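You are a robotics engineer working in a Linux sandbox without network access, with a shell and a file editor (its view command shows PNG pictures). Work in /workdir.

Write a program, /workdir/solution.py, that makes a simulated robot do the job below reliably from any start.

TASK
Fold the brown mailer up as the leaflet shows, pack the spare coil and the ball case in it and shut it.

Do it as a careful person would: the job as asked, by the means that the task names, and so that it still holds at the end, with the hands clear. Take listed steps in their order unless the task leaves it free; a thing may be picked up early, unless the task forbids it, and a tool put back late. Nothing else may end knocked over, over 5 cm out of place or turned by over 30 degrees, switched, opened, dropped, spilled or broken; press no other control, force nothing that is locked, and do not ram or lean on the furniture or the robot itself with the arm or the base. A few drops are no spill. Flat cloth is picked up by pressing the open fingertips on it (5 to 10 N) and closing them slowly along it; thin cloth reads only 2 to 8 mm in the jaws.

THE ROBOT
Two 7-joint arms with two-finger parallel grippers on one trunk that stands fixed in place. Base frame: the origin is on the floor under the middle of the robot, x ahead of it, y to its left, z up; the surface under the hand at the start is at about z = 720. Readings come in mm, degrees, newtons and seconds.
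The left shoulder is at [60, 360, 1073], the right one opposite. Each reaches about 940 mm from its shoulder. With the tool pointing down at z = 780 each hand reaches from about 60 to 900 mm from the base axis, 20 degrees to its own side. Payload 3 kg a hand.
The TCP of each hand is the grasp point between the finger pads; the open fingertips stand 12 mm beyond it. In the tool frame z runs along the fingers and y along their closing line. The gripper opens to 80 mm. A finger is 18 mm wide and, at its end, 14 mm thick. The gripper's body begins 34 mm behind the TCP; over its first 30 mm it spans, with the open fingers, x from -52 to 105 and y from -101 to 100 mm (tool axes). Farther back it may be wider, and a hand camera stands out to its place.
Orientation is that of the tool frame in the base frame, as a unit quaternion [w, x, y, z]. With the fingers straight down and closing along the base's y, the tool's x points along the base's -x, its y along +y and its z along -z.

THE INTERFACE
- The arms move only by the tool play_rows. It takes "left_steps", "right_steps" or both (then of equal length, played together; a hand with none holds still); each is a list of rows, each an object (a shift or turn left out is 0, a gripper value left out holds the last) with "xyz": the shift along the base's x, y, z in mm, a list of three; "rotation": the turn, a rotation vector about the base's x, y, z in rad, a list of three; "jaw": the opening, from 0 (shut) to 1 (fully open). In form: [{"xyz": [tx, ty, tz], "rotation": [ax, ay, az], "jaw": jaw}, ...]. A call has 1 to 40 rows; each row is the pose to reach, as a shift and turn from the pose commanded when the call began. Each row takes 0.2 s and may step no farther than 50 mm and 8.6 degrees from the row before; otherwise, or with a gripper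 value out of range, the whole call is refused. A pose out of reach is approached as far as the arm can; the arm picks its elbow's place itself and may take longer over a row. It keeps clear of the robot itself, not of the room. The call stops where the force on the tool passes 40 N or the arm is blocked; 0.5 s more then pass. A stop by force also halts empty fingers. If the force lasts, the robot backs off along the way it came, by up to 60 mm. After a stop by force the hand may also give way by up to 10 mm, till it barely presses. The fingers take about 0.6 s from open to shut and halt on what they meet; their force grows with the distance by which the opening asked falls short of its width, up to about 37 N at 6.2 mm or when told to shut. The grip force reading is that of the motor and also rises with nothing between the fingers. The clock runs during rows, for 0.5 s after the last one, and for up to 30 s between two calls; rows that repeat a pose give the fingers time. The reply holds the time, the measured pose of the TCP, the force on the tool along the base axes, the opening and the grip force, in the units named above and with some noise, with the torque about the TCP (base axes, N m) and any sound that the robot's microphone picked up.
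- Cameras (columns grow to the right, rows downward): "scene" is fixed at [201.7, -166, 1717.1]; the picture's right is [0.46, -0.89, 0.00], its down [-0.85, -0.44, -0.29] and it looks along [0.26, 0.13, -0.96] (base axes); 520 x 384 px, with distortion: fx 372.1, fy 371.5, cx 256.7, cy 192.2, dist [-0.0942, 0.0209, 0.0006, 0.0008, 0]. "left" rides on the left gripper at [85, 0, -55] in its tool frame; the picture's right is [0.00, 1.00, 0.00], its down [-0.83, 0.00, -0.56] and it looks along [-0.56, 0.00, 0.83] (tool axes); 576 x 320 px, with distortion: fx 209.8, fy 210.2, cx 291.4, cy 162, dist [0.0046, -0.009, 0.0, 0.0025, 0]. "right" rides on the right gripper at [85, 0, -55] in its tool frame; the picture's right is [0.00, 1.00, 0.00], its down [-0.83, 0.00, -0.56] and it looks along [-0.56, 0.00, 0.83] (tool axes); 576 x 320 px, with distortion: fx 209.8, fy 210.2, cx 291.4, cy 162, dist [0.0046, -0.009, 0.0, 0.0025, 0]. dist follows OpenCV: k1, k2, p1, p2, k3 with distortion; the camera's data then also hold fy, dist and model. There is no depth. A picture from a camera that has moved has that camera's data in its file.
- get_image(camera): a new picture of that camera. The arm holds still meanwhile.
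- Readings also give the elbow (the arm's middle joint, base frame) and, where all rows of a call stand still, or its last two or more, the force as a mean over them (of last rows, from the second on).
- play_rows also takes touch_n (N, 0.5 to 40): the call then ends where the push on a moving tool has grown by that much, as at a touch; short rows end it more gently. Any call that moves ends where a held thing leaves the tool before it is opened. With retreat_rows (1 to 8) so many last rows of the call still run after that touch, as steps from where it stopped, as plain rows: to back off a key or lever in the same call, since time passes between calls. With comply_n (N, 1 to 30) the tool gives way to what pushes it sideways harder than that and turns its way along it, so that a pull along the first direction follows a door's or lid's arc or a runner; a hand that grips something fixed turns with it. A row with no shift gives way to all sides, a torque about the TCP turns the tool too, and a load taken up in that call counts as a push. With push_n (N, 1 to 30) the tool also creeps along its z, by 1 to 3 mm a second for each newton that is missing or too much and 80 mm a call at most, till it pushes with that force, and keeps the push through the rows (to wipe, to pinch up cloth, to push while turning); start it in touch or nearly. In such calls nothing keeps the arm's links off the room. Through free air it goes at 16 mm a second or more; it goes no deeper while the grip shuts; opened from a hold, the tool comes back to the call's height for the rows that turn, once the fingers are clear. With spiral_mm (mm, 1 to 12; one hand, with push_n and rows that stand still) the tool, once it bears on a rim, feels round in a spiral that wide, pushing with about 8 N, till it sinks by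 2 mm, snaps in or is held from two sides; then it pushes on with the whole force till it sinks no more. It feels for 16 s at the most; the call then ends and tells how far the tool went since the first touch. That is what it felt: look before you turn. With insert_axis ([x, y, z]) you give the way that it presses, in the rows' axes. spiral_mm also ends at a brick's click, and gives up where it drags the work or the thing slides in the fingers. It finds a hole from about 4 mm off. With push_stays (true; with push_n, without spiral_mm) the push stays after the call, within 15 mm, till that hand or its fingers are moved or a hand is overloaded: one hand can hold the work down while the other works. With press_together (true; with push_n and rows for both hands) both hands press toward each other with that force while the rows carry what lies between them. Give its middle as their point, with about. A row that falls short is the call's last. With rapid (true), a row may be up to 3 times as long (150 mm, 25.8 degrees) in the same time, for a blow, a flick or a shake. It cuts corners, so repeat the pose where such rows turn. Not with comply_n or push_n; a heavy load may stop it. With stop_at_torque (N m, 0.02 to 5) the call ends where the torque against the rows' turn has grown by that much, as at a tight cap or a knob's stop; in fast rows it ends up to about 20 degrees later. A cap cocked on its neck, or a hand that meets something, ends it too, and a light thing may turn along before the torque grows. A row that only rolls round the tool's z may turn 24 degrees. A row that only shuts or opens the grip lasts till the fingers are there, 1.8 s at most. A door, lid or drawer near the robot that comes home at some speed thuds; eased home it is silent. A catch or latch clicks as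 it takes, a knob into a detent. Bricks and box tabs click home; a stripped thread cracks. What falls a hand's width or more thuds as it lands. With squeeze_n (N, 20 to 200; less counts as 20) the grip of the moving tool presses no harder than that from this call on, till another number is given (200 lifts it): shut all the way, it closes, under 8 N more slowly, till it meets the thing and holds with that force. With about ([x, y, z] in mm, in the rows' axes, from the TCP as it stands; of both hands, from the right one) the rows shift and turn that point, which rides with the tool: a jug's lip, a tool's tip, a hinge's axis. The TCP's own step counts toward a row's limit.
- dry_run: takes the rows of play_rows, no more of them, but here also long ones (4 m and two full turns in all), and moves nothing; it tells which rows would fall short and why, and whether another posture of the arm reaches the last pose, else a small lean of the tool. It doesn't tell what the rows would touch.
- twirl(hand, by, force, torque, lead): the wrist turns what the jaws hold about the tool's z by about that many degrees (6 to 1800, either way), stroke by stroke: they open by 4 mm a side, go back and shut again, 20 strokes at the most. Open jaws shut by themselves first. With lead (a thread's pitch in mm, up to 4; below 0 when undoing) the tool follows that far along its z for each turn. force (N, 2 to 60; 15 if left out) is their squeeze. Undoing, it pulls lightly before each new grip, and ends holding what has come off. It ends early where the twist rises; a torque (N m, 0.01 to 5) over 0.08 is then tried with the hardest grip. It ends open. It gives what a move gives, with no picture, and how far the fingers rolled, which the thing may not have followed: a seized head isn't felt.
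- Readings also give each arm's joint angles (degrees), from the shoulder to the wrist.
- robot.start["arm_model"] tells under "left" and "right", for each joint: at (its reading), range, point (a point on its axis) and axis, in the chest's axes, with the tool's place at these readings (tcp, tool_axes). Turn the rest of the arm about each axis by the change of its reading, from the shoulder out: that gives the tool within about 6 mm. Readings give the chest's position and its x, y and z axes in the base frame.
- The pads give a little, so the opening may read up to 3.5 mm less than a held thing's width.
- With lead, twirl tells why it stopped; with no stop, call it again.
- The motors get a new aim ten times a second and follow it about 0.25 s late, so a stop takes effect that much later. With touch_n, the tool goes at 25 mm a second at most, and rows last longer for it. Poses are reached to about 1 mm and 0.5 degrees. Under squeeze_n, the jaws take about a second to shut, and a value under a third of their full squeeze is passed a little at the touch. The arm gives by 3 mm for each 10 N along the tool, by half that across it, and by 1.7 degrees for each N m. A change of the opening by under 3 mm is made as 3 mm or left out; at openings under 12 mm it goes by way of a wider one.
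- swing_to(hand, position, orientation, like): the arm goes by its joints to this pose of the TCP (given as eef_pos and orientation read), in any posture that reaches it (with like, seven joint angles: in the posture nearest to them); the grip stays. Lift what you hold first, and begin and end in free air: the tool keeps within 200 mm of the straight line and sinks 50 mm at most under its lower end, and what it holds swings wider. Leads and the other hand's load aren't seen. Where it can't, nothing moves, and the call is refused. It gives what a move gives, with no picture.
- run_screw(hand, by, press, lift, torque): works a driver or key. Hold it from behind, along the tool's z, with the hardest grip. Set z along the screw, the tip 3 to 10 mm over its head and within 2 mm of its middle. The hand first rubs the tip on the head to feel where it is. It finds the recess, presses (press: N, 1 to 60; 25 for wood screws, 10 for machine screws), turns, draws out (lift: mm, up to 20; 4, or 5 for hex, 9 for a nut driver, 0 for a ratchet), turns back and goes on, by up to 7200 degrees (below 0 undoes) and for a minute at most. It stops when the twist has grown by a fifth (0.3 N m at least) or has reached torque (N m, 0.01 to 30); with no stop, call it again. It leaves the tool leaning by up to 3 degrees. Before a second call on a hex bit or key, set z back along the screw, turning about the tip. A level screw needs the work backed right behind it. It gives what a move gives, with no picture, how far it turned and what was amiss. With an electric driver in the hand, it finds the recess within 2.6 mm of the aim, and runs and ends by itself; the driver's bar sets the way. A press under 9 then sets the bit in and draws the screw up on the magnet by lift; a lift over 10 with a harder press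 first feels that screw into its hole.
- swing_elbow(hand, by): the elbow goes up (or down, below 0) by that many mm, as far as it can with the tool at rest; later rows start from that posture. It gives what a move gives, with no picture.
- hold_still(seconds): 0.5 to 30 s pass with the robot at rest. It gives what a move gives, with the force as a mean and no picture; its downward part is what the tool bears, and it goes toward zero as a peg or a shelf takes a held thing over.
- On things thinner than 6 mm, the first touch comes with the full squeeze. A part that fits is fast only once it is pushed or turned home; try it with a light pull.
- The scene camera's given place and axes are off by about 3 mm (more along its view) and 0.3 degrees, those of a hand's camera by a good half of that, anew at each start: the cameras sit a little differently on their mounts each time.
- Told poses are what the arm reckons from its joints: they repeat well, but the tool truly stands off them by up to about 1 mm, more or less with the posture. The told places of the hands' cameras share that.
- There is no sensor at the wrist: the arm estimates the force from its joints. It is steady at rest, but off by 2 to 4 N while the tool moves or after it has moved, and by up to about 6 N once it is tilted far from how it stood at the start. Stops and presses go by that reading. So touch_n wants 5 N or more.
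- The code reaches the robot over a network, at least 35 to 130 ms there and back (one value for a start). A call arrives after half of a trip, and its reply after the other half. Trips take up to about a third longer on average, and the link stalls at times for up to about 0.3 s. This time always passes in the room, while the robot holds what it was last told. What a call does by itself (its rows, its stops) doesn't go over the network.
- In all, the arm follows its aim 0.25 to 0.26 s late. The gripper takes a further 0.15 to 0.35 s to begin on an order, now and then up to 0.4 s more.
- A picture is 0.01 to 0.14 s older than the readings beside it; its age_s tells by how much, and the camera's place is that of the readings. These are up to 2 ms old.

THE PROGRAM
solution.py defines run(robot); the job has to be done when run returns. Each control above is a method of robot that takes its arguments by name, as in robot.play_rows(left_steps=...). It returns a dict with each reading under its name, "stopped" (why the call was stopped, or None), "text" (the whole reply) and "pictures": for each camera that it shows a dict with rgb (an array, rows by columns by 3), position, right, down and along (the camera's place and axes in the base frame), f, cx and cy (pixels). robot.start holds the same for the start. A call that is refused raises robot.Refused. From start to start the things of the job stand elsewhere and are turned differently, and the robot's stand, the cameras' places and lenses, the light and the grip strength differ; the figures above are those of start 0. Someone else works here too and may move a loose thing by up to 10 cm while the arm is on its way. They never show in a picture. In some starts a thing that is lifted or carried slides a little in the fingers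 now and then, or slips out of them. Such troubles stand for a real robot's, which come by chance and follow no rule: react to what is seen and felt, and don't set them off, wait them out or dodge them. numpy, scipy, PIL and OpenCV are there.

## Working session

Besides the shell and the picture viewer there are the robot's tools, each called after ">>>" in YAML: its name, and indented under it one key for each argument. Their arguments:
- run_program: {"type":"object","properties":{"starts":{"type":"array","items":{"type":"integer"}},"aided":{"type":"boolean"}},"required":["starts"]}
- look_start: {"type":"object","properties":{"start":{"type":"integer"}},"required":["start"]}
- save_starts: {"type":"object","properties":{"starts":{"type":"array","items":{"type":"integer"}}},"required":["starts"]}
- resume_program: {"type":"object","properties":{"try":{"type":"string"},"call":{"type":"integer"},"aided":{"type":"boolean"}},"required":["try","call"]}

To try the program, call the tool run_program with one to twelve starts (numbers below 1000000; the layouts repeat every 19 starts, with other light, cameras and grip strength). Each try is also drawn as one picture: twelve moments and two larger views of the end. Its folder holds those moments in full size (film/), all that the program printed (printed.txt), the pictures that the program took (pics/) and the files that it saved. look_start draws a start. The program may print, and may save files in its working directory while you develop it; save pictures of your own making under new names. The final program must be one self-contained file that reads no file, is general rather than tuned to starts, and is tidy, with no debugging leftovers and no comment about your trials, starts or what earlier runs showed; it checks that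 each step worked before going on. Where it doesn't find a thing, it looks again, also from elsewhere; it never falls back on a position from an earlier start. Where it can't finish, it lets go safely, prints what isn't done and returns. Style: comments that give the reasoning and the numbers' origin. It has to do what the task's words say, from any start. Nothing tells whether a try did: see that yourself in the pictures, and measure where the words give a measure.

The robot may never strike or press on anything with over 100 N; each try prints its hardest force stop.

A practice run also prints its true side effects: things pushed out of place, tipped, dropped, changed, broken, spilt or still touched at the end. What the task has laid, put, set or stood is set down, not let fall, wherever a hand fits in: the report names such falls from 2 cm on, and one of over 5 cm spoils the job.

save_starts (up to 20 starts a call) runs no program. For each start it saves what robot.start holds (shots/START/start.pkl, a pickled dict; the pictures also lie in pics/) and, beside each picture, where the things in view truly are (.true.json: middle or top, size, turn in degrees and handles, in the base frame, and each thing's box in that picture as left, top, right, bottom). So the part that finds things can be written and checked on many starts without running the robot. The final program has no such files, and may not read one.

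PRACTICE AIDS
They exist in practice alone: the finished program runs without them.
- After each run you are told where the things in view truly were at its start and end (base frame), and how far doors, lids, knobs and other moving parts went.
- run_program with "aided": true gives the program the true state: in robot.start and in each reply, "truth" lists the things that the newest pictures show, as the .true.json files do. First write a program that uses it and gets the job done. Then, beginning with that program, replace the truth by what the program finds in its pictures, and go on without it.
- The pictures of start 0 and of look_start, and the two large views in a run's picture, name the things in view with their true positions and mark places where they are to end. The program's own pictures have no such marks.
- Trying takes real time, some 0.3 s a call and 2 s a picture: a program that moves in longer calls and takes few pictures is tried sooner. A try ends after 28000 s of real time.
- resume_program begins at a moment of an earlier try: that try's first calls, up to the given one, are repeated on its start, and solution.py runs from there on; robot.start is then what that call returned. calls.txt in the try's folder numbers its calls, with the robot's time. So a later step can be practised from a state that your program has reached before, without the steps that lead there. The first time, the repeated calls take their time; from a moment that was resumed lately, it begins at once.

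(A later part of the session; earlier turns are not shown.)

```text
truly, at the start (base frame, mm): brown mailer middle [508.0, 38.0, 721.0], turned -168.0 degrees; spare coil middle [549.0, 324.0, 729.0], turned 80.0 degrees; brown mailer inside top [509.0, 34.0, 723.0], turned -168.0 degrees; ball case middle [539.0, -274.0, 729.0], turned -93.0 degrees; brown mailer left front ear middle [596.0, 140.0, 721.0], turned to -0.0 degrees (shut 90.0, open 0.0); brown mailer tuck flap middle [559.0, -199.0, 721.0], turned to -0.0 degrees (shut 90.0, open 0.0); brown mailer front wall middle [490.0, 118.0, 721.0], turned to 0.0 degrees (shut 90.0, open 0.0); brown mailer left wall top middle [657.0, 70.0, 721.0], turned to 0.0 degrees (shut 90.0, open 0.0); brown mailer left outer wall middle [624.0, 63.0, 721.0], turned to -0.0 degrees (shut 90.0, open 0.0); brown mailer left inner wall middle [690.0, 77.0, 721.0], turned to 0.0 degrees (shut 90.0, open 0.0); brown mailer lid middle [543.0, -123.0, 721.0], turned to -0.0 degrees (shut 90.0, open 0.0); brown mailer left lid wing middle [640.0, -102.0, 721.0], turned to 0.0 degrees (shut 90.0, open 0.0); brown mailer right lid wing middle [446.0, -144.0, 721.0], turned to 0.0 degrees (shut 90.0, open 0.0); brown mailer back wall middle [525.0, -44.0, 721.0], turned to -0.0 degrees (shut 90.0, open 0.0); brown mailer left back ear middle [631.0, -19.0, 721.0], turned to 0.0 degrees (shut 90.0, open 0.0); brown mailer right front ear middle [385.0, 94.0, 721.0], turned to -0.0 degrees (shut 90.0, open 0.0)
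truly, at the end (base frame, mm): brown mailer middle [508.0, 38.0, 721.0], turned -168.0 degrees; spare coil middle [549.0, 324.0, 729.0], turned 80.0 degrees; brown mailer inside top [509.0, 34.0, 723.0], turned -168.0 degrees; ball case middle [539.0, -274.0, 729.0], turned -93.0 degrees; brown mailer tuck flap middle [559.0, -199.0, 721.0], turned to -0.0 degrees (shut 90.0, open 0.0); brown mailer lid middle [543.0, -123.0, 721.0], turned to -0.0 degrees (shut 90.0, open 0.0); brown mailer right lid wing middle [446.0, -144.0, 721.0], turned to 0.0 degrees (shut 90.0, open 0.0); brown mailer left front ear middle [596.0, 140.0, 721.0], turned to -0.0 degrees (shut 90.0, open 0.0); brown mailer front wall middle [490.0, 118.0, 721.0], turned to 0.0 degrees (shut 90.0, open 0.0); brown mailer left lid wing middle [640.0, -102.0, 721.0], turned to 0.0 degrees (shut 90.0, open 0.0); brown mailer right front ear middle [385.0, 94.0, 721.0], turned to -0.0 degrees (shut 90.0, open 0.0); brown mailer back wall middle [525.0, -44.0, 721.0], turned to -0.0 degrees (shut 90.0, open 0.0); brown mailer right back ear middle [420.0, -65.0, 721.0], turned to 0.0 degrees (shut 90.0, open 0.0); brown mailer left outer wall middle [624.0, 63.0, 721.0], turned to -0.0 degrees (shut 90.0, open 0.0); brown mailer left wall top middle [657.0, 70.0, 721.0], turned to 0.0 degrees (shut 90.0, open 0.0); brown mailer left inner wall middle [690.0, 77.0, 721.0], turned to 0.0 degrees (shut 90.0, open 0.0)
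truly, parts that move: brown mailer left front ear turns from 90 (shut) to 0 (open) degrees: -0 at the start, -0 to -0 on the way, -0 at the end; brown mailer tuck flap turns from 90 (shut) to 0 (open) degrees: -0 at the start, -0 to -0 on the way, -0 at the end; brown mailer front wall turns from 90 (shut) to 0 (open) degrees: 0 at the start, 0 to 0 on the way, 0 at the end; brown mailer left wall top turns from 90 (shut) to 0 (open) degrees: 0 at the start, 0 to 0 on the way, 0 at the end; brown mailer left outer wall turns from 90 (shut) to 0 (open) degrees: -0 at the start, -0 to -0 on the way, -0 at the end; brown mailer left inner wall turns from 90 (shut) to 0 (open) degrees: 0 at the start, 0 to 0 on the way, 0 at the end; brown mailer lid turns from 90 (shut) to 0 (open) degrees: -0 at the start, -0 to -0 on the way, -0 at the end; brown mailer left lid wing turns from 90 (shut) to 0 (open) degrees: 0 at the start, 0 to 0 on the way, 0 at the end

start 9: the program ran to its end; ended at 4 s after 4 calls; force stops 0; side effects: none; picture: runs/059_start9/film.png
truly, at the start (base frame, mm): brown mailer middle [504.0, 99.0, 721.0], turned -169.0 degrees; spare coil middle [509.0, 328.0, 729.0], turned -87.0 degrees; brown mailer inside top [505.0, 95.0, 723.0], turned -169.0 degrees; ball case middle [554.0, -368.0, 729.0], turned -57.0 degrees; brown mailer lid middle [536.0, -62.0, 721.0], turned to -0.0 degrees (shut 90.0, open 0.0); brown mailer tuck flap middle [551.0, -138.0, 721.0], turned to -0.0 degrees (shut 90.0, open 0.0); brown mailer right lid wing middle [438.0, -81.0, 721.0], turned to 0.0 degrees (shut 90.0, open 0.0); brown mailer back wall middle [520.0, 18.0, 721.0], turned to -0.0 degrees (shut 90.0, open 0.0); brown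 mailer right back ear middle [414.0, -2.0, 721.0], turned to 0.0 degrees (shut 90.0, open 0.0); brown mailer left front ear middle [595.0, 200.0, 721.0], turned to -0.0 degrees (shut 90.0, open 0.0); brown mailer left lid wing middle [633.0, -43.0, 721.0], turned to 0.0 degrees (shut 90.0, open 0.0); brown mailer left back ear middle [626.0, 40.0, 721.0], turned to 0.0 degrees (shut 90.0, open 0.0); brown mailer front wall middle [488.0, 180.0, 721.0], turned to 0.0 degrees (shut 90.0, open 0.0); brown mailer right outer wall middle [388.0, 76.0, 721.0], turned to -0.0 degrees (shut 90.0, open 0.0); brown mailer right wall top middle [354.0, 70.0, 721.0], turned to 0.0 degrees (shut 90.0, open 0.0); brown mailer left outer wall middle [621.0, 122.0, 721.0], turned to -0.0 degrees (shut 90.0, open 0.0)
truly, at the end (base frame, mm): brown mailer middle [504.0, 99.0, 721.0], turned -169.0 degrees; spare coil middle [509.0, 328.0, 729.0], turned -87.0 degrees; brown mailer inside top [505.0, 95.0, 723.0], turned -169.0 degrees; ball case middle [554.0, -368.0, 729.0], turned -57.0 degrees; brown mailer front wall middle [488.0, 180.0, 721.0], turned to 0.0 degrees (shut 90.0, open 0.0); brown mailer left front ear middle [595.0, 200.0, 721.0], turned to -0.0 degrees (shut 90.0, open 0.0); brown mailer tuck flap middle [551.0, -138.0, 721.0], turned to -0.0 degrees (shut 90.0, open 0.0); brown mailer left outer wall middle [621.0, 122.0, 721.0], turned to -0.0 degrees (shut 90.0, open 0.0); brown mailer right front ear middle [383.0, 159.0, 721.0], turned to -0.0 degrees (shut 90.0, open 0.0); brown mailer left wall top middle [654.0, 129.0, 721.0], turned to 0.0 degrees (shut 90.0, open 0.0); brown mailer right lid wing middle [438.0, -81.0, 721.0], turned to 0.0 degrees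 (shut 90.0, open 0.0); brown mailer lid middle [536.0, -62.0, 721.0], turned to -0.0 degrees (shut 90.0, open 0.0); brown mailer left inner wall middle [687.0, 135.0, 721.0], turned to 0.0 degrees (shut 90.0, open 0.0); brown mailer right outer wall middle [388.0, 76.0, 721.0], turned to -0.0 degrees (shut 90.0, open 0.0); brown mailer back wall middle [520.0, 18.0, 721.0], turned to -0.0 degrees (shut 90.0, open 0.0); brown mailer left lid wing middle [633.0, -43.0, 721.0], turned to 0.0 degrees (shut 90.0, open 0.0)
truly, parts that move: brown mailer lid turns from 90 (shut) to 0 (open) degrees: -0 at the start, -0 to -0 on the way, -0 at the end; brown mailer tuck flap turns from 90 (shut) to 0 (open) degrees: -0 at the start, -0 to -0 on the way, -0 at the end; brown mailer right lid wing turns from 90 (shut) to 0 (open) degrees: 0 at the start, 0 to 0 on the way, 0 at the end; brown mailer back wall turns from 90 (shut) to 0 (open) degrees: -0 at the start, -0 to -0 on the way, -0 at the end; brown mailer right back ear turns from 90 (shut) to 0 (open) degrees: 0 at the start, 0 to 0 on the way, 0 at the end; brown mailer left front ear turns from 90 (shut) to 0 (open) degrees: -0 at the start, -0 to -0 on the way, -0 at the end; brown mailer left lid wing turns from 90 (shut) to 0 (open) degrees: 0 at the start, 0 to 0 on the way, 0 at the end; brown mailer left back ear turns from 90 (shut) to 0 (open) degrees: 0 at the start, 0 to 0 on the way, 0 at the end

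start 10: the program ran to its end; ended at 4 s after 4 calls; force stops 0; side effects: none; picture: runs/059_start10/film.png
truly, at the start (base frame, mm): brown mailer middle [530.0, 34.0, 721.0], turned 170.0 degrees; spare coil middle [583.0, 333.0, 729.0], turned -48.0 degrees; brown mailer inside top [529.0, 30.0, 723.0], turned 170.0 degrees; ball case middle [619.0, -319.0, 729.0], turned 13.0 degrees; brown mailer tuck flap middle [488.0, -204.0, 721.0], turned to -0.0 degrees (shut 90.0, open 0.0); brown mailer left lid wing middle [599.0, -145.0, 721.0], turned to 0.0 degrees (shut 90.0, open 0.0); brown mailer front wall middle [544.0, 116.0, 721.0], turned to 0.0 degrees (shut 90.0, open 0.0); brown mailer lid middle [502.0, -128.0, 721.0], turned to -0.0 degrees (shut 90.0, open 0.0); brown mailer left front ear middle [650.0, 96.0, 721.0], turned to -0.0 degrees (shut 90.0, open 0.0); brown mailer right front ear middle [438.0, 133.0, 721.0], turned to -0.0 degrees (shut 90.0, open 0.0); brown mailer right lid wing middle [404.0, -111.0, 721.0], turned to 0.0 degrees (shut 90.0, open 0.0); brown mailer left back ear middle [622.0, -65.0, 721.0], turned to 0.0 degrees (shut 90.0, open 0.0); brown mailer back wall middle [516.0, -48.0, 721.0], turned to -0.0 degrees (shut 90.0, open 0.0); brown mailer left outer wall middle [647.0, 14.0, 721.0], turned to -0.0 degrees (shut 90.0, open 0.0); brown mailer left wall top middle [681.0, 8.0, 721.0], turned to 0.0 degrees (shut 90.0, open 0.0); brown mailer right outer wall middle [413.0, 55.0, 721.0], turned to -0.0 degrees (shut 90.0, open 0.0)
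truly, at the end (base frame, mm): brown mailer middle [530.0, 34.0, 721.0], turned 170.0 degrees; spare coil middle [583.0, 333.0, 729.0], turned -48.0 degrees; brown mailer inside top [529.0, 30.0, 723.0], turned 170.0 degrees; ball case middle [619.0, -319.0, 729.0], turned 13.0 degrees; brown mailer tuck flap middle [488.0, -204.0, 721.0], turned to -0.0 degrees (shut 90.0, open 0.0); brown mailer lid middle [502.0, -128.0, 721.0], turned to -0.0 degrees (shut 90.0, open 0.0); brown mailer left lid wing middle [599.0, -145.0, 721.0], turned to 0.0 degrees (shut 90.0, open 0.0); brown mailer front wall middle [544.0, 116.0, 721.0], turned to 0.0 degrees (shut 90.0, open 0.0); brown mailer right front ear middle [438.0, 133.0, 721.0], turned to -0.0 degrees (shut 90.0, open 0.0); brown mailer right lid wing middle [404.0, -111.0, 721.0], turned to 0.0 degrees (shut 90.0, open 0.0); brown mailer back wall middle [516.0, -48.0, 721.0], turned to -0.0 degrees (shut 90.0, open 0.0); brown mailer left front ear middle [650.0, 96.0, 721.0], turned to -0.0 degrees (shut 90.0, open 0.0); brown mailer left back ear middle [622.0, -65.0, 721.0], turned to 0.0 degrees (shut 90.0, open 0.0); brown mailer right outer wall middle [413.0, 55.0, 721.0], turned to -0.0 degrees (shut 90.0, open 0.0); brown mailer right wall top middle [379.0, 61.0, 721.0], turned to -0.0 degrees (shut 90.0, open 0.0); brown mailer right back ear middle [410.0, -28.0, 721.0], turned to 0.0 degrees (shut 90.0, open 0.0)
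truly, parts that move: brown mailer tuck flap turns from 90 (shut) to 0 (open) degrees: -0 at the start, -0 to -0 on the way, -0 at the end; brown mailer left lid wing turns from 90 (shut) to 0 (open) degrees: 0 at the start, 0 to 0 on the way, 0 at the end; brown mailer front wall turns from 90 (shut) to 0 (open) degrees: 0 at the start, 0 to 0 on the way, 0 at the end; brown mailer lid turns from 90 (shut) to 0 (open) degrees: -0 at the start, -0 to -0 on the way, -0 at the end; brown mailer left front ear turns from 90 (shut) to 0 (open) degrees: -0 at the start, -0 to -0 on the way, -0 at the end; brown mailer right front ear turns from 90 (shut) to 0 (open) degrees: -0 at the start, -0 to -0 on the way, -0 at the end; brown mailer right lid wing turns from 90 (shut) to 0 (open) degrees: 0 at the start, 0 to 0 on the way, 0 at the end; brown mailer left back ear turns from 90 (shut) to 0 (open) degrees: 0 at the start, 0 to 0 on the way, 0 at the end

start 11: the program ran to its end; ended at 4 s after 4 calls; force stops 0; side effects: none; picture: runs/059_start11/film.png
truly, at the start (base frame, mm): brown mailer middle [504.0, -37.0, 721.0], turned 26.0 degrees; spare coil middle [603.0, 268.0, 729.0], turned 33.0 degrees; brown mailer inside top [502.0, -34.0, 723.0], turned 26.0 degrees; ball case middle [537.0, -367.0, 729.0], turned 96.0 degrees; brown mailer left front ear middle [442.0, -158.0, 721.0], turned to -0.0 degrees (shut 90.0, open 0.0); brown mailer right lid wing middle [521.0, 154.0, 721.0], turned to 0.0 degrees (shut 90.0, open 0.0); brown mailer front wall middle [540.0, -112.0, 721.0], turned to 0.0 degrees (shut 90.0, open 0.0); brown mailer right back ear middle [565.0, 83.0, 721.0], turned to 0.0 degrees (shut 90.0, open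 0.0); brown mailer right inner wall middle [671.0, 44.0, 721.0], turned to 0.0 degrees (shut 90.0, open 0.0); brown mailer right wall top middle [641.0, 30.0, 721.0], turned to 0.0 degrees (shut 90.0, open 0.0); brown mailer left outer wall middle [397.0, -89.0, 721.0], turned to -0.0 degrees (shut 90.0, open 0.0); brown mailer left wall top middle [366.0, -104.0, 721.0], turned to -0.0 degrees (shut 90.0, open 0.0); brown mailer right outer wall middle [611.0, 15.0, 721.0], turned to -0.0 degrees (shut 90.0, open 0.0); brown mailer left inner wall middle [336.0, -119.0, 721.0], turned to -0.0 degrees (shut 90.0, open 0.0); brown mailer lid middle [432.0, 111.0, 721.0], turned to -0.0 degrees (shut 90.0, open 0.0); brown mailer tuck flap middle [398.0, 181.0, 721.0], turned to -0.0 degrees (shut 90.0, open 0.0)
truly, at the end (base frame, mm): brown mailer middle [504.0, -37.0, 721.0], turned 26.0 degrees; spare coil middle [603.0, 268.0, 729.0], turned 33.0 degrees; brown mailer inside top [502.0, -34.0, 723.0], turned 26.0 degrees; ball case middle [537.0, -367.0, 729.0], turned 96.0 degrees; brown mailer right lid wing middle [521.0, 154.0, 721.0], turned to 0.0 degrees (shut 90.0, open 0.0); brown mailer left front ear middle [442.0, -158.0, 721.0], turned to -0.0 degrees (shut 90.0, open 0.0); brown mailer front wall middle [540.0, -112.0, 721.0], turned to 0.0 degrees (shut 90.0, open 0.0); brown mailer tuck flap middle [398.0, 181.0, 721.0], turned to -0.0 degrees (shut 90.0, open 0.0); brown mailer lid middle [432.0, 111.0, 721.0], turned to -0.0 degrees (shut 90.0, open 0.0); brown mailer right back ear middle [565.0, 83.0, 721.0], turned to 0.0 degrees (shut 90.0, open 0.0); brown mailer left outer wall middle [397.0, -89.0, 721.0], turned to -0.0 degrees (shut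 90.0, open 0.0); brown mailer left wall top middle [366.0, -104.0, 721.0], turned to -0.0 degrees (shut 90.0, open 0.0); brown mailer right front ear middle [636.0, -63.0, 721.0], turned to -0.0 degrees (shut 90.0, open 0.0); brown mailer back wall middle [467.0, 38.0, 721.0], turned to -0.0 degrees (shut 90.0, open 0.0); brown mailer left inner wall middle [336.0, -119.0, 721.0], turned to -0.0 degrees (shut 90.0, open 0.0); brown mailer right wall top middle [641.0, 30.0, 721.0], turned to 0.0 degrees (shut 90.0, open 0.0)
truly, parts that move: brown mailer left front ear turns from 90 (shut) to 0 (open) degrees: -0 at the start, -0 to -0 on the way, -0 at the end; brown mailer right lid wing turns from 90 (shut) to 0 (open) degrees: 0 at the start, 0 to 0 on the way, 0 at the end; brown mailer front wall turns from 90 (shut) to 0 (open) degrees: 0 at the start, 0 to 0 on the way, 0 at the end; brown mailer right back ear turns from 90 (shut) to 0 (open) degrees: 0 at the start, 0 to 0 on the way, 0 at the end; brown mailer right inner wall turns from 90 (shut) to 0 (open) degrees: 0 at the start, 0 to 0 on the way, 0 at the end; brown mailer right wall top turns from 90 (shut) to 0 (open) degrees: 0 at the start, 0 to 0 on the way, 0 at the end; brown mailer left outer wall turns from 90 (shut) to 0 (open) degrees: -0 at the start, -0 to -0 on the way, -0 at the end; brown mailer left wall top turns from 90 (shut) to 0 (open) degrees: -0 at the start, -0 to -0 on the way, -0 at the end
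```

>>> run_program:
  starts: [12,13,14,15,16,17,18]
  aided: true

```text
start 12: the program ran to its end; ended at 4 s after 4 calls; force stops 0; side effects: none; picture: runs/060_start12/film.png
truly, at the start (base frame, mm): brown mailer middle [412.0, 16.0, 721.0], turned -78.0 degrees; spare coil middle [576.0, 246.0, 729.0], turned 111.0 degrees; brown mailer inside top [416.0, 16.0, 723.0], turned -78.0 degrees; ball case middle [616.0, -269.0, 729.0], turned 99.0 degrees; brown mailer left back ear middle [470.0, 138.0, 721.0], turned to 0.0 degrees (shut 90.0, open 0.0); brown mailer left lid wing middle [553.0, 147.0, 721.0], turned to 0.0 degrees (shut 90.0, open 0.0); brown mailer left inner wall middle [374.0, 198.0, 721.0], turned to 0.0 degrees (shut 90.0, open 0.0); brown mailer left wall top middle [381.0, 165.0, 721.0], turned to 0.0 degrees (shut 90.0, open 0.0); brown mailer left outer wall middle [388.0, 132.0, 721.0], turned to -0.0 degrees (shut 90.0, open 0.0); brown mailer right inner wall middle [451.0, -167.0, 721.0], turned to 0.0 degrees (shut 90.0, open 0.0); brown mailer right wall top middle [444.0, -134.0, 721.0], turned to 0.0 degrees (shut 90.0, open 0.0); brown mailer right back ear middle [515.0, -73.0, 721.0], turned to 0.0 degrees (shut 90.0, open 0.0); brown mailer right outer wall middle [437.0, -101.0, 721.0], turned to -0.0 degrees (shut 90.0, open 0.0); brown mailer back wall middle [494.0, 33.0, 721.0], turned to -0.0 degrees (shut 90.0, open 0.0); brown mailer right lid wing middle [594.0, -47.0, 721.0], turned to 0.0 degrees (shut 90.0, open 0.0); brown mailer lid middle [573.0, 50.0, 721.0], turned to -0.0 degrees (shut 90.0, open 0.0)
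truly, at the end (base frame, mm): brown mailer middle [412.0, 16.0, 721.0], turned -78.0 degrees; spare coil middle [576.0, 246.0, 729.0], turned 111.0 degrees; brown mailer inside top [416.0, 16.0, 723.0], turned -78.0 degrees; ball case middle [616.0, -269.0, 729.0], turned 99.0 degrees; brown mailer right inner wall middle [451.0, -167.0, 721.0], turned to 0.0 degrees (shut 90.0, open 0.0); brown mailer left lid wing middle [553.0, 147.0, 721.0], turned to 0.0 degrees (shut 90.0, open 0.0); brown mailer left back ear middle [470.0, 138.0, 721.0], turned to 0.0 degrees (shut 90.0, open 0.0); brown mailer right wall top middle [444.0, -134.0, 721.0], turned to 0.0 degrees (shut 90.0, open 0.0); brown mailer left inner wall middle [374.0, 198.0, 721.0], turned to 0.0 degrees (shut 90.0, open 0.0); brown mailer left wall top middle [381.0, 165.0, 721.0], turned to 0.0 degrees (shut 90.0, open 0.0); brown mailer right outer wall middle [437.0, -101.0, 721.0], turned to -0.0 degrees (shut 90.0, open 0.0); brown mailer right back ear middle [515.0, -73.0, 721.0], turned to 0.0 degrees (shut 90.0, open 0.0); brown mailer left outer wall middle [388.0, 132.0, 721.0], turned to -0.0 degrees (shut 90.0, open 0.0); brown mailer lid middle [573.0, 50.0, 721.0], turned to -0.0 degrees (shut 90.0, open 0.0); brown mailer right lid wing middle [594.0, -47.0, 721.0], turned to 0.0 degrees (shut 90.0, open 0.0); brown mailer right front ear middle [355.0, -107.0, 721.0], turned to -0.0 degrees (shut 90.0, open 0.0)
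truly, parts that move: brown mailer left back ear turns from 90 (shut) to 0 (open) degrees: 0 at the start, 0 to 0 on the way, 0 at the end; brown mailer left lid wing turns from 90 (shut) to 0 (open) degrees: 0 at the start, 0 to 0 on the way, 0 at the end; brown mailer left inner wall turns from 90 (shut) to 0 (open) degrees: 0 at the start, 0 to 0 on the way, 0 at the end; brown mailer left wall top turns from 90 (shut) to 0 (open) degrees: 0 at the start, 0 to 0 on the way, 0 at the end; brown mailer left outer wall turns from 90 (shut) to 0 (open) degrees: -0 at the start, -0 to -0 on the way, -0 at the end; brown mailer right inner wall turns from 90 (shut) to 0 (open) degrees: 0 at the start, 0 to 0 on the way, 0 at the end; brown mailer right wall top turns from 90 (shut) to 0 (open) degrees: 0 at the start, 0 to 0 on the way, 0 at the end; brown mailer right back ear turns from 90 (shut) to 0 (open) degrees: 0 at the start, 0 to 0 on the way, 0 at the end

start 13: the program ran to its end; ended at 4 s after 4 calls; force stops 0; side effects: none; picture: runs/060_start13/film.png
truly, at the start (base frame, mm): brown mailer middle [593.0, 75.0, 721.0], turned -132.0 degrees; spare coil middle [721.0, 412.0, 729.0], turned -151.0 degrees; brown mailer inside top [596.0, 73.0, 723.0], turned -132.0 degrees; ball case middle [704.0, -171.0, 729.0], turned 99.0 degrees; brown mailer right inner wall middle [469.0, -64.0, 721.0], turned to 0.0 degrees (shut 90.0, open 0.0); brown mailer right wall top middle [491.0, -39.0, 721.0], turned to 0.0 degrees (shut 90.0, open 0.0); brown mailer right back ear middle [582.0, -60.0, 721.0], turned to 0.0 degrees (shut 90.0, open 0.0); brown mailer right outer wall middle [514.0, -14.0, 721.0], turned to -0.0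 degrees (shut 90.0, open 0.0); brown mailer right lid wing middle [650.0, -108.0, 721.0], turned to 0.0 degrees (shut 90.0, open 0.0); brown mailer right front ear middle [460.0, 49.0, 721.0], turned to -0.0 degrees (shut 90.0, open 0.0); brown mailer front wall middle [531.0, 130.0, 721.0], turned to 0.0 degrees (shut 90.0, open 0.0); brown mailer left front ear middle [604.0, 210.0, 721.0], turned to -0.0 degrees (shut 90.0, open 0.0); brown mailer back wall middle [655.0, 20.0, 721.0], turned to -0.0 degrees (shut 90.0, open 0.0); brown mailer lid middle [716.0, -34.0, 721.0], turned to -0.0 degrees (shut 90.0, open 0.0); brown mailer left outer wall middle [672.0, 164.0, 721.0], turned to -0.0 degrees (shut 90.0, open 0.0); brown mailer tuck flap middle [774.0, -86.0, 721.0], turned to -0.0 degrees (shut 90.0, open 0.0)
truly, at the end (base frame, mm): brown mailer middle [593.0, 75.0, 721.0], turned -132.0 degrees; spare coil middle [721.0, 412.0, 729.0], turned -151.0 degrees; brown mailer inside top [596.0, 73.0, 723.0], turned -132.0 degrees; ball case middle [704.0, -171.0, 729.0], turned 99.0 degrees; brown mailer left front ear middle [604.0, 210.0, 721.0], turned to -0.0 degrees (shut 90.0, open 0.0); brown mailer front wall middle [531.0, 130.0, 721.0], turned to 0.0 degrees (shut 90.0, open 0.0); brown mailer left outer wall middle [672.0, 164.0, 721.0], turned to -0.0 degrees (shut 90.0, open 0.0); brown mailer left wall top middle [695.0, 189.0, 721.0], turned to 0.0 degrees (shut 90.0, open 0.0); brown mailer right lid wing middle [650.0, -108.0, 721.0], turned to 0.0 degrees (shut 90.0, open 0.0); brown mailer right inner wall middle [469.0, -64.0, 721.0], turned to 0.0 degrees (shut 90.0, open 0.0); brown mailer left inner wall middle [717.0, 214.0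, 721.0], turned to 0.0 degrees (shut 90.0, open 0.0); brown mailer right back ear middle [582.0, -60.0, 721.0], turned to 0.0 degrees (shut 90.0, open 0.0); brown mailer right front ear middle [460.0, 49.0, 721.0], turned to -0.0 degrees (shut 90.0, open 0.0); brown mailer right wall top middle [491.0, -39.0, 721.0], turned to 0.0 degrees (shut 90.0, open 0.0); brown mailer right outer wall middle [514.0, -14.0, 721.0], turned to -0.0 degrees (shut 90.0, open 0.0); brown mailer left back ear middle [726.0, 102.0, 721.0], turned to 0.0 degrees (shut 90.0, open 0.0)
truly, parts that move: brown mailer right inner wall turns from 90 (shut) to 0 (open) degrees: 0 at the start, 0 to 0 on the way, 0 at the end; brown mailer right wall top turns from 90 (shut) to 0 (open) degrees: 0 at the start, 0 to 0 on the way, 0 at the end; brown mailer right back ear turns from 90 (shut) to 0 (open) degrees: 0 at the start, 0 to 0 on the way, 0 at the end; brown mailer right outer wall turns from 90 (shut) to 0 (open) degrees: -0 at the start, -0 to -0 on the way, -0 at the end; brown mailer right lid wing turns from 90 (shut) to 0 (open) degrees: 0 at the start, 0 to 0 on the way, 0 at the end; brown mailer right front ear turns from 90 (shut) to 0 (open) degrees: -0 at the start, -0 to -0 on the way, -0 at the end; brown mailer front wall turns from 90 (shut) to 0 (open) degrees: 0 at the start, 0 to 0 on the way, 0 at the end; brown mailer left front ear turns from 90 (shut) to 0 (open) degrees: -0 at the start, -0 to -0 on the way, -0 at the end

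start 14: the program ran to its end; ended at 4 s after 4 calls; force stops 0; side effects: none; picture: runs/060_start14/film.png
truly, at the start (base frame, mm): brown mailer middle [573.0, 5.0, 721.0], turned -142.0 degrees; spare coil middle [497.0, 309.0, 729.0], turned 108.0 degrees; brown mailer inside top [576.0, 2.0, 723.0], turned -142.0 degrees; ball case middle [630.0, -276.0, 729.0], turned 145.0 degrees; brown mailer left front ear middle [608.0, 136.0, 721.0], turned to -0.0 degrees (shut 90.0, open 0.0); brown mailer right back ear middle [538.0, -126.0, 721.0], turned to 0.0 degrees (shut 90.0, open 0.0); brown mailer right lid wing middle [597.0, -186.0, 721.0], turned to 0.0 degrees (shut 90.0, open 0.0); brown mailer front wall middle [522.0, 70.0, 721.0], turned to 0.0 degrees (shut 90.0, open 0.0); brown mailer right inner wall middle [427.0, -110.0, 721.0], turned to 0.0 degrees (shut 90.0, open 0.0); brown mailer right wall top middle [453.0, -90.0, 721.0], turned to 0.0 degrees (shut 90.0, open 0.0); brown mailer right outer wall middle [479.0, -69.0, 721.0], turned to -0.0 degrees (shut 90.0, open 0.0); brown mailer right front ear middle [438.0, 2.0, 721.0], turned to -0.0 degrees (shut 90.0, open 0.0); brown mailer lid middle [675.0, -125.0, 721.0], turned to -0.0 degrees (shut 90.0, open 0.0); brown mailer back wall middle [624.0, -61.0, 721.0], turned to -0.0 degrees (shut 90.0, open 0.0); brown mailer left outer wall middle [667.0, 78.0, 721.0], turned to -0.0 degrees (shut 90.0, open 0.0); brown mailer left wall top middle [693.0, 99.0, 721.0], turned to 0.0 degrees (shut 90.0, open 0.0)
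truly, at the end (base frame, mm): brown mailer middle [573.0, 5.0, 721.0], turned -142.0 degrees; spare coil middle [497.0, 309.0, 729.0], turned 108.0 degrees; brown mailer inside top [576.0, 2.0, 723.0], turned -142.0 degrees; ball case middle [630.0, -276.0, 729.0], turned 145.0 degrees; brown mailer right lid wing middle [597.0, -186.0, 721.0], turned to 0.0 degrees (shut 90.0, open 0.0); brown mailer right back ear middle [538.0, -126.0, 721.0], turned to 0.0 degrees (shut 90.0, open 0.0); brown mailer left front ear middle [608.0, 136.0, 721.0], turned to -0.0 degrees (shut 90.0, open 0.0); brown mailer right inner wall middle [427.0, -110.0, 721.0], turned to 0.0 degrees (shut 90.0, open 0.0); brown mailer right wall top middle [453.0, -90.0, 721.0], turned to 0.0 degrees (shut 90.0, open 0.0); brown mailer front wall middle [522.0, 70.0, 721.0], turned to 0.0 degrees (shut 90.0, open 0.0); brown mailer right outer wall middle [479.0, -69.0, 721.0], turned to -0.0 degrees (shut 90.0, open 0.0); brown mailer lid middle [675.0, -125.0, 721.0], turned to -0.0 degrees (shut 90.0, open 0.0); brown mailer tuck flap middle [723.0, -186.0, 721.0], turned to -0.0 degrees (shut 90.0, open 0.0); brown mailer back wall middle [624.0, -61.0, 721.0], turned to -0.0 degrees (shut 90.0, open 0.0); brown mailer left outer wall middle [667.0, 78.0, 721.0], turned to -0.0 degrees (shut 90.0, open 0.0); brown mailer left wall top middle [693.0, 99.0, 721.0], turned to 0.0 degrees (shut 90.0, open 0.0)
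truly, parts that move: brown mailer left front ear turns from 90 (shut) to 0 (open) degrees: -0 at the start, -0 to -0 on the way, -0 at the end; brown mailer right back ear turns from 90 (shut) to 0 (open) degrees: 0 at the start, 0 to 0 on the way, 0 at the end; brown mailer right lid wing turns from 90 (shut) to 0 (open) degrees: 0 at the start, 0 to 0 on the way, 0 at the end; brown mailer front wall turns from 90 (shut) to 0 (open) degrees: 0 at the start, 0 to 0 on the way, 0 at the end; brown mailer right inner wall turns from 90 (shut) to 0 (open) degrees: 0 at the start, 0 to 0 on the way, 0 at the end; brown mailer right wall top turns from 90 (shut) to 0 (open) degrees: 0 at the start, 0 to 0 on the way, 0 at the end; brown mailer right outer wall turns from 90 (shut) to 0 (open) degrees: -0 at the start, -0 to -0 on the way, -0 at the end; brown mailer right front ear turns from 90 (shut) to 0 (open) degrees: -0 at the start, -0 to -0 on the way, -0 at the end

start 15: the program ran to its end; ended at 4 s after 4 calls; force stops 0; side effects: none; picture: runs/060_start15/film.png
truly, at the start (base frame, mm): brown mailer middle [491.0, 86.0, 721.0], turned -125.0 degrees; spare coil middle [633.0, 281.0, 729.0], turned -51.0 degrees; brown mailer inside top [494.0, 84.0, 723.0], turned -125.0 degrees; ball case middle [600.0, -195.0, 729.0], turned -172.0 degrees; brown mailer left inner wall middle [599.0, 238.0, 721.0], turned to 0.0 degrees (shut 90.0, open 0.0); brown mailer left front ear middle [487.0, 222.0, 721.0], turned to -0.0 degrees (shut 90.0, open 0.0); brown mailer left wall top middle [579.0, 211.0, 721.0], turned to 0.0 degrees (shut 90.0, open 0.0); brown mailer left outer wall middle [560.0, 183.0, 721.0], turned to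 -0.0 degrees (shut 90.0, open 0.0); brown mailer right lid wing middle [568.0, -90.0, 721.0], turned to 0.0 degrees (shut 90.0, open 0.0); brown mailer right back ear middle [495.0, -49.0, 721.0], turned to 0.0 degrees (shut 90.0, open 0.0); brown mailer left back ear middle [620.0, 127.0, 721.0], turned to 0.0 degrees (shut 90.0, open 0.0); brown mailer front wall middle [423.0, 134.0, 721.0], turned to 0.0 degrees (shut 90.0, open 0.0); brown mailer lid middle [625.0, -9.0, 721.0], turned to -0.0 degrees (shut 90.0, open 0.0); brown mailer right wall top middle [402.0, -38.0, 721.0], turned to 0.0 degrees (shut 90.0, open 0.0); brown mailer right outer wall middle [422.0, -11.0, 721.0], turned to -0.0 degrees (shut 90.0, open 0.0); brown mailer back wall middle [559.0, 38.0, 721.0], turned to -0.0 degrees (shut 90.0, open 0.0)
truly, at the end (base frame, mm): brown mailer middle [491.0, 86.0, 721.0], turned -125.0 degrees; spare coil middle [633.0, 281.0, 729.0], turned -51.0 degrees; brown mailer inside top [494.0, 84.0, 723.0], turned -125.0 degrees; ball case middle [600.0, -195.0, 729.0], turned -172.0 degrees; brown mailer left front ear middle [487.0, 222.0, 721.0], turned to -0.0 degrees (shut 90.0, open 0.0); brown mailer left wall top middle [579.0, 211.0, 721.0], turned to 0.0 degrees (shut 90.0, open 0.0); brown mailer left outer wall middle [560.0, 183.0, 721.0], turned to -0.0 degrees (shut 90.0, open 0.0); brown mailer left inner wall middle [599.0, 238.0, 721.0], turned to 0.0 degrees (shut 90.0, open 0.0); brown mailer front wall middle [423.0, 134.0, 721.0], turned to 0.0 degrees (shut 90.0, open 0.0); brown mailer left back ear middle [620.0, 127.0, 721.0], turned to 0.0 degrees (shut 90.0, open 0.0); brown mailer right lid wing middle [568.0, -90.0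, 721.0], turned to 0.0 degrees (shut 90.0, open 0.0); brown mailer right back ear middle [495.0, -49.0, 721.0], turned to 0.0 degrees (shut 90.0, open 0.0); brown mailer back wall middle [559.0, 38.0, 721.0], turned to -0.0 degrees (shut 90.0, open 0.0); brown mailer right inner wall middle [383.0, -65.0, 721.0], turned to 0.0 degrees (shut 90.0, open 0.0); brown mailer left lid wing middle [683.0, 72.0, 721.0], turned to 0.0 degrees (shut 90.0, open 0.0); brown mailer right wall top middle [402.0, -38.0, 721.0], turned to 0.0 degrees (shut 90.0, open 0.0)
truly, parts that move: brown mailer left inner wall turns from 90 (shut) to 0 (open) degrees: 0 at the start, 0 to 0 on the way, 0 at the end; brown mailer left front ear turns from 90 (shut) to 0 (open) degrees: -0 at the start, -0 to -0 on the way, -0 at the end; brown mailer left wall top turns from 90 (shut) to 0 (open) degrees: 0 at the start, 0 to 0 on the way, 0 at the end; brown mailer left outer wall turns from 90 (shut) to 0 (open) degrees: -0 at the start, -0 to -0 on the way, -0 at the end; brown mailer right lid wing turns from 90 (shut) to 0 (open) degrees: 0 at the start, 0 to 0 on the way, 0 at the end; brown mailer right back ear turns from 90 (shut) to 0 (open) degrees: 0 at the start, 0 to 0 on the way, 0 at the end; brown mailer left back ear turns from 90 (shut) to 0 (open) degrees: 0 at the start, 0 to 0 on the way, 0 at the end; brown mailer front wall turns from 90 (shut) to 0 (open) degrees: 0 at the start, 0 to 0 on the way, 0 at the end

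start 16: the program ran to its end; ended at 4 s after 4 calls; force stops 0; side effects: none; picture: runs/060_start16/film.png
truly, at the start (base frame, mm): brown mailer middle [635.0, -32.0, 721.0], turned 71.0 degrees; spare coil middle [893.0, 382.0, 729.0], turned 63.0 degrees; brown mailer inside top [631.0, -31.0, 723.0], turned 71.0 degrees; ball case middle [795.0, -177.0, 729.0], turned -162.0 degrees; brown mailer left inner wall middle [574.0, -208.0, 721.0], turned to 0.0 degrees (shut 90.0, open 0.0); brown mailer left wall top middle [585.0, -177.0, 721.0], turned to 0.0 degrees (shut 90.0, open 0.0); brown mailer left back ear middle [523.0, -108.0, 721.0], turned to 0.0 degrees (shut 90.0, open 0.0); brown mailer left outer wall middle [596.0, -145.0, 721.0], turned to -0.0 degrees (shut 90.0, open 0.0); brown mailer left lid wing middle [447.0, -72.0, 721.0], turned to 0.0 degrees (shut 90.0, open 0.0); brown mailer left front ear middle [677.0, -161.0, 721.0], turned to -0.0 degrees (shut 90.0, open 0.0); brown mailer back wall middle [557.0, -5.0, 721.0], turned to -0.0 degrees (shut 90.0, open 0.0); brown mailer lid middle [480.0, 22.0, 721.0], turned to -0.0 degrees (shut 90.0, open 0.0); brown mailer front wall middle [713.0, -59.0, 721.0], turned to 0.0 degrees (shut 90.0, open 0.0); brown mailer tuck flap middle [407.0, 47.0, 721.0], turned to -0.0 degrees (shut 90.0, open 0.0)
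truly, at the end (base frame, mm): brown mailer middle [635.0, -32.0, 721.0], turned 71.0 degrees; spare coil middle [893.0, 382.0, 729.0], turned 63.0 degrees; brown mailer inside top [631.0, -31.0, 723.0], turned 71.0 degrees; ball case middle [795.0, -177.0, 729.0], turned -162.0 degrees; brown mailer left inner wall middle [574.0, -208.0, 721.0], turned to 0.0 degrees (shut 90.0, open 0.0); brown mailer left wall top middle [585.0, -177.0, 721.0], turned to 0.0 degrees (shut 90.0, open 0.0); brown mailer left outer wall middle [596.0, -145.0, 721.0], turned to -0.0 degrees (shut 90.0, open 0.0); brown mailer right lid wing middle [512.0, 116.0, 721.0], turned to 0.0 degrees (shut 90.0, open 0.0); brown mailer left back ear middle [523.0, -108.0, 721.0], turned to 0.0 degrees (shut 90.0, open 0.0); brown mailer right back ear middle [594.0, 96.0, 721.0], turned to 0.0 degrees (shut 90.0, open 0.0); brown mailer left front ear middle [677.0, -161.0, 721.0], turned to -0.0 degrees (shut 90.0, open 0.0); brown mailer left lid wing middle [447.0, -72.0, 721.0], turned to 0.0 degrees (shut 90.0, open 0.0); brown mailer right inner wall middle [696.0, 143.0, 721.0], turned to 0.0 degrees (shut 90.0, open 0.0); brown mailer right wall top middle [685.0, 112.0, 721.0], turned to 0.0 degrees (shut 90.0, open 0.0); brown mailer right outer wall middle [674.0, 80.0, 721.0], turned to -0.0 degrees (shut 90.0, open 0.0); brown mailer lid middle [480.0, 22.0, 721.0], turned to -0.0 degrees (shut 90.0, open 0.0)
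truly, parts that move: brown mailer left inner wall turns from 90 (shut) to 0 (open) degrees: 0 at the start, 0 to 0 on the way, 0 at the end; brown mailer left wall top turns from 90 (shut) to 0 (open) degrees: 0 at the start, 0 to 0 on the way, 0 at the end; brown mailer left back ear turns from 90 (shut) to 0 (open) degrees: 0 at the start, 0 to 0 on the way, 0 at the end; brown mailer left outer wall turns from 90 (shut) to 0 (open) degrees: -0 at the start, -0 to -0 on the way, -0 at the end; brown mailer left lid wing turns from 90 (shut) to 0 (open) degrees: 0 at the start, 0 to 0 on the way, 0 at the end; brown mailer left front ear turns from 90 (shut) to 0 (open) degrees: -0 at the start, -0 to -0 on the way, -0 at the end; brown mailer back wall turns from 90 (shut) to 0 (open) degrees: -0 at the start, -0 to -0 on the way, -0 at the end; brown mailer lid turns from 90 (shut) to 0 (open) degrees: -0 at the start, -0 to -0 on the way, -0 at the end

start 17: the program ran to its end; ended at 4 s after 4 calls; force stops 0; side effects: none; picture: runs/060_start17/film.png
truly, at the start (base frame, mm): brown mailer middle [377.0, 141.0, 721.0], turned -85.0 degrees; spare coil middle [579.0, 300.0, 729.0], turned -76.0 degrees; brown mailer inside top [381.0, 141.0, 723.0], turned -85.0 degrees; ball case middle [642.0, -284.0, 729.0], turned 172.0 degrees; brown mailer left lid wing middle [531.0, 255.0, 721.0], turned to 0.0 degrees (shut 90.0, open 0.0); brown mailer left back ear middle [448.0, 256.0, 721.0], turned to 0.0 degrees (shut 90.0, open 0.0); brown mailer lid middle [541.0, 157.0, 721.0], turned to -0.0 degrees (shut 90.0, open 0.0); brown mailer back wall middle [460.0, 149.0, 721.0], turned to -0.0 degrees (shut 90.0, open 0.0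); brown mailer left outer wall middle [366.0, 259.0, 721.0], turned to -0.0 degrees (shut 90.0, open 0.0); brown mailer left wall top middle [362.0, 293.0, 721.0], turned to 0.0 degrees (shut 90.0, open 0.0); brown mailer left inner wall middle [359.0, 326.0, 721.0], turned to 0.0 degrees (shut 90.0, open 0.0); brown mailer tuck flap middle [618.0, 164.0, 721.0], turned to -0.0 degrees (shut 90.0, open 0.0); brown mailer left front ear middle [285.0, 241.0, 721.0], turned to -0.0 degrees (shut 90.0, open 0.0); brown mailer right lid wing middle [550.0, 58.0, 721.0], turned to 0.0 degrees (shut 90.0, open 0.0); brown mailer right back ear middle [468.0, 41.0, 721.0], turned to 0.0 degrees (shut 90.0, open 0.0); brown mailer right inner wall middle [395.0, -44.0, 721.0], turned to 0.0 degrees (shut 90.0, open 0.0)
truly, at the end (base frame, mm): brown mailer middle [377.0, 141.0, 721.0], turned -85.0 degrees; spare coil middle [579.0, 300.0, 729.0], turned -76.0 degrees; brown mailer inside top [381.0, 141.0, 723.0], turned -85.0 degrees; ball case middle [642.0, -284.0, 729.0], turned 172.0 degrees; brown mailer left lid wing middle [531.0, 255.0, 721.0], turned to 0.0 degrees (shut 90.0, open 0.0); brown mailer left back ear middle [448.0, 256.0, 721.0], turned to 0.0 degrees (shut 90.0, open 0.0); brown mailer lid middle [541.0, 157.0, 721.0], turned to -0.0 degrees (shut 90.0, open 0.0); brown mailer back wall middle [460.0, 149.0, 721.0], turned to -0.0 degrees (shut 90.0, open 0.0); brown mailer tuck flap middle [618.0, 164.0, 721.0], turned to -0.0 degrees (shut 90.0, open 0.0); brown mailer left outer wall middle [366.0, 259.0, 721.0], turned to -0.0 degrees (shut 90.0, open 0.0); brown mailer left wall top middle [362.0, 293.0, 721.0], turned to 0.0 degrees (shut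 90.0, open 0.0); brown mailer left inner wall middle [359.0, 326.0, 721.0], turned to 0.0 degrees (shut 90.0, open 0.0); brown mailer right lid wing middle [550.0, 58.0, 721.0], turned to 0.0 degrees (shut 90.0, open 0.0); brown mailer right back ear middle [468.0, 41.0, 721.0], turned to 0.0 degrees (shut 90.0, open 0.0); brown mailer left front ear middle [285.0, 241.0, 721.0], turned to -0.0 degrees (shut 90.0, open 0.0); brown mailer right inner wall middle [395.0, -44.0, 721.0], turned to 0.0 degrees (shut 90.0, open 0.0)
truly, parts that move: brown mailer left lid wing turns from 90 (shut) to 0 (open) degrees: 0 at the start, 0 to 0 on the way, 0 at the end; brown mailer left back ear turns from 90 (shut) to 0 (open) degrees: 0 at the start, 0 to 0 on the way, 0 at the end; brown mailer lid turns from 90 (shut) to 0 (open) degrees: -0 at the start, -0 to -0 on the way, -0 at the end; brown mailer back wall turns from 90 (shut) to 0 (open) degrees: -0 at the start, -0 to -0 on the way, -0 at the end; brown mailer left outer wall turns from 90 (shut) to 0 (open) degrees: -0 at the start, -0 to -0 on the way, -0 at the end; brown mailer left wall top turns from 90 (shut) to 0 (open) degrees: 0 at the start, 0 to 0 on the way, 0 at the end; brown mailer left inner wall turns from 90 (shut) to 0 (open) degrees: 0 at the start, 0 to 0 on the way, 0 at the end; brown mailer tuck flap turns from 90 (shut) to 0 (open) degrees: -0 at the start, -0 to -0 on the way, -0 at the end

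start 18: the program ran to its end; ended at 4 s after 4 calls; force stops 0; side effects: none; picture: runs/060_start18/film.png
truly, at the start (base frame, mm): brown mailer middle [485.0, 96.0, 721.0], turned 116.0 degrees; spare coil middle [576.0, 362.0, 729.0], turned -66.0 degrees; brown mailer inside top [482.0, 94.0, 723.0], turned 116.0 degrees; ball case middle [702.0, -296.0, 729.0], turned 25.0 degrees; brown mailer left inner wall middle [566.0, -72.0, 721.0], turned to 0.0 degrees (shut 90.0, open 0.0); brown mailer left wall top middle [552.0, -42.0, 721.0], turned to 0.0 degrees (shut 90.0, open 0.0); brown mailer left back ear middle [459.0, -37.0, 721.0], turned to 0.0 degrees (shut 90.0, open 0.0); brown mailer left outer wall middle [537.0, -12.0, 721.0], turned to -0.0 degrees (shut 90.0, open 0.0); brown mailer left lid wing middle [380.0, -65.0, 721.0], turned to 0.0 degrees (shut 90.0, open 0.0); brown mailer left front ear middle [606.0, 34.0, 721.0], turned to -0.0 degrees (shut 90.0, open 0.0); brown mailer back wall middle [411.0, 59.0, 721.0], turned to -0.0 degrees (shut 90.0, open 0.0); brown mailer right front ear middle [512.0, 228.0, 721.0], turned to -0.0 degrees (shut 90.0, open 0.0); brown mailer lid middle [337.0, 24.0, 721.0], turned to -0.0 degrees (shut 90.0, open 0.0); brown mailer right inner wall middle [405.0, 263.0, 721.0], turned to 0.0 degrees (shut 90.0, open 0.0); brown mailer tuck flap middle [267.0, -10.0, 721.0], turned to -0.0 degrees (shut 90.0, open 0.0); brown mailer right wall top middle [419.0, 233.0, 721.0], turned to 0.0 degrees (shut 90.0, open 0.0)
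truly, at the end (base frame, mm): brown mailer middle [485.0, 96.0, 721.0], turned 116.0 degrees; spare coil middle [576.0, 362.0, 729.0], turned -66.0 degrees; brown mailer inside top [482.0, 94.0, 723.0], turned 116.0 degrees; ball case middle [702.0, -296.0, 729.0], turned 25.0 degrees; brown mailer right front ear middle [512.0, 228.0, 721.0], turned to -0.0 degrees (shut 90.0, open 0.0); brown mailer right outer wall middle [434.0, 203.0, 721.0], turned to 0.0 degrees (shut 90.0, open 0.0); brown mailer right wall top middle [419.0, 233.0, 721.0], turned to 0.0 degrees (shut 90.0, open 0.0); brown mailer right inner wall middle [405.0, 263.0, 721.0], turned to 0.0 degrees (shut 90.0, open 0.0); brown mailer front wall middle [560.0, 132.0, 721.0], turned to 0.0 degrees (shut 90.0, open 0.0); brown mailer right back ear middle [365.0, 157.0, 721.0], turned to 0.0 degrees (shut 90.0, open 0.0); brown mailer left inner wall middle [566.0, -72.0, 721.0], turned to 0.0 degrees (shut 90.0, open 0.0); brown mailer left wall top middle [552.0, -42.0, 721.0], turned to 0.0 degrees (shut 90.0, open 0.0); brown mailer back wall middle [411.0, 59.0, 721.0], turned to -0.0 degrees (shut 90.0, open 0.0); brown mailer left back ear middle [459.0, -37.0, 721.0], turned to 0.0 degrees (shut 90.0, open 0.0); brown mailer left lid wing middle [380.0, -65.0, 721.0], turned to 0.0 degrees (shut 90.0, open 0.0); brown mailer left front ear middle [606.0, 34.0, 721.0], turned to -0.0 degrees (shut 90.0, open 0.0)
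truly, parts that move: brown mailer left inner wall turns from 90 (shut) to 0 (open) degrees: 0 at the start, 0 to 0 on the way, 0 at the end; brown mailer left wall top turns from 90 (shut) to 0 (open) degrees: 0 at the start, 0 to 0 on the way, 0 at the end; brown mailer left back ear turns from 90 (shut) to 0 (open) degrees: 0 at the start, 0 to 0 on the way, 0 at the end; brown mailer left outer wall turns from 90 (shut) to 0 (open) degrees: -0 at the start, -0 to -0 on the way, -0 at the end; brown mailer left lid wing turns from 90 (shut) to 0 (open) degrees: 0 at the start, 0 to 0 on the way, 0 at the end; brown mailer left front ear turns from 90 (shut) to 0 (open) degrees: -0 at the start, -0 to -0 on the way, -0 at the end; brown mailer back wall turns from 90 (shut) to 0 (open) degrees: -0 at the start, -0 to -0 on the way, -0 at the end; brown mailer right front ear turns from 90 (shut) to 0 (open) degrees: -0 at the start, -0 to -0 on the way, -0 at the end
```

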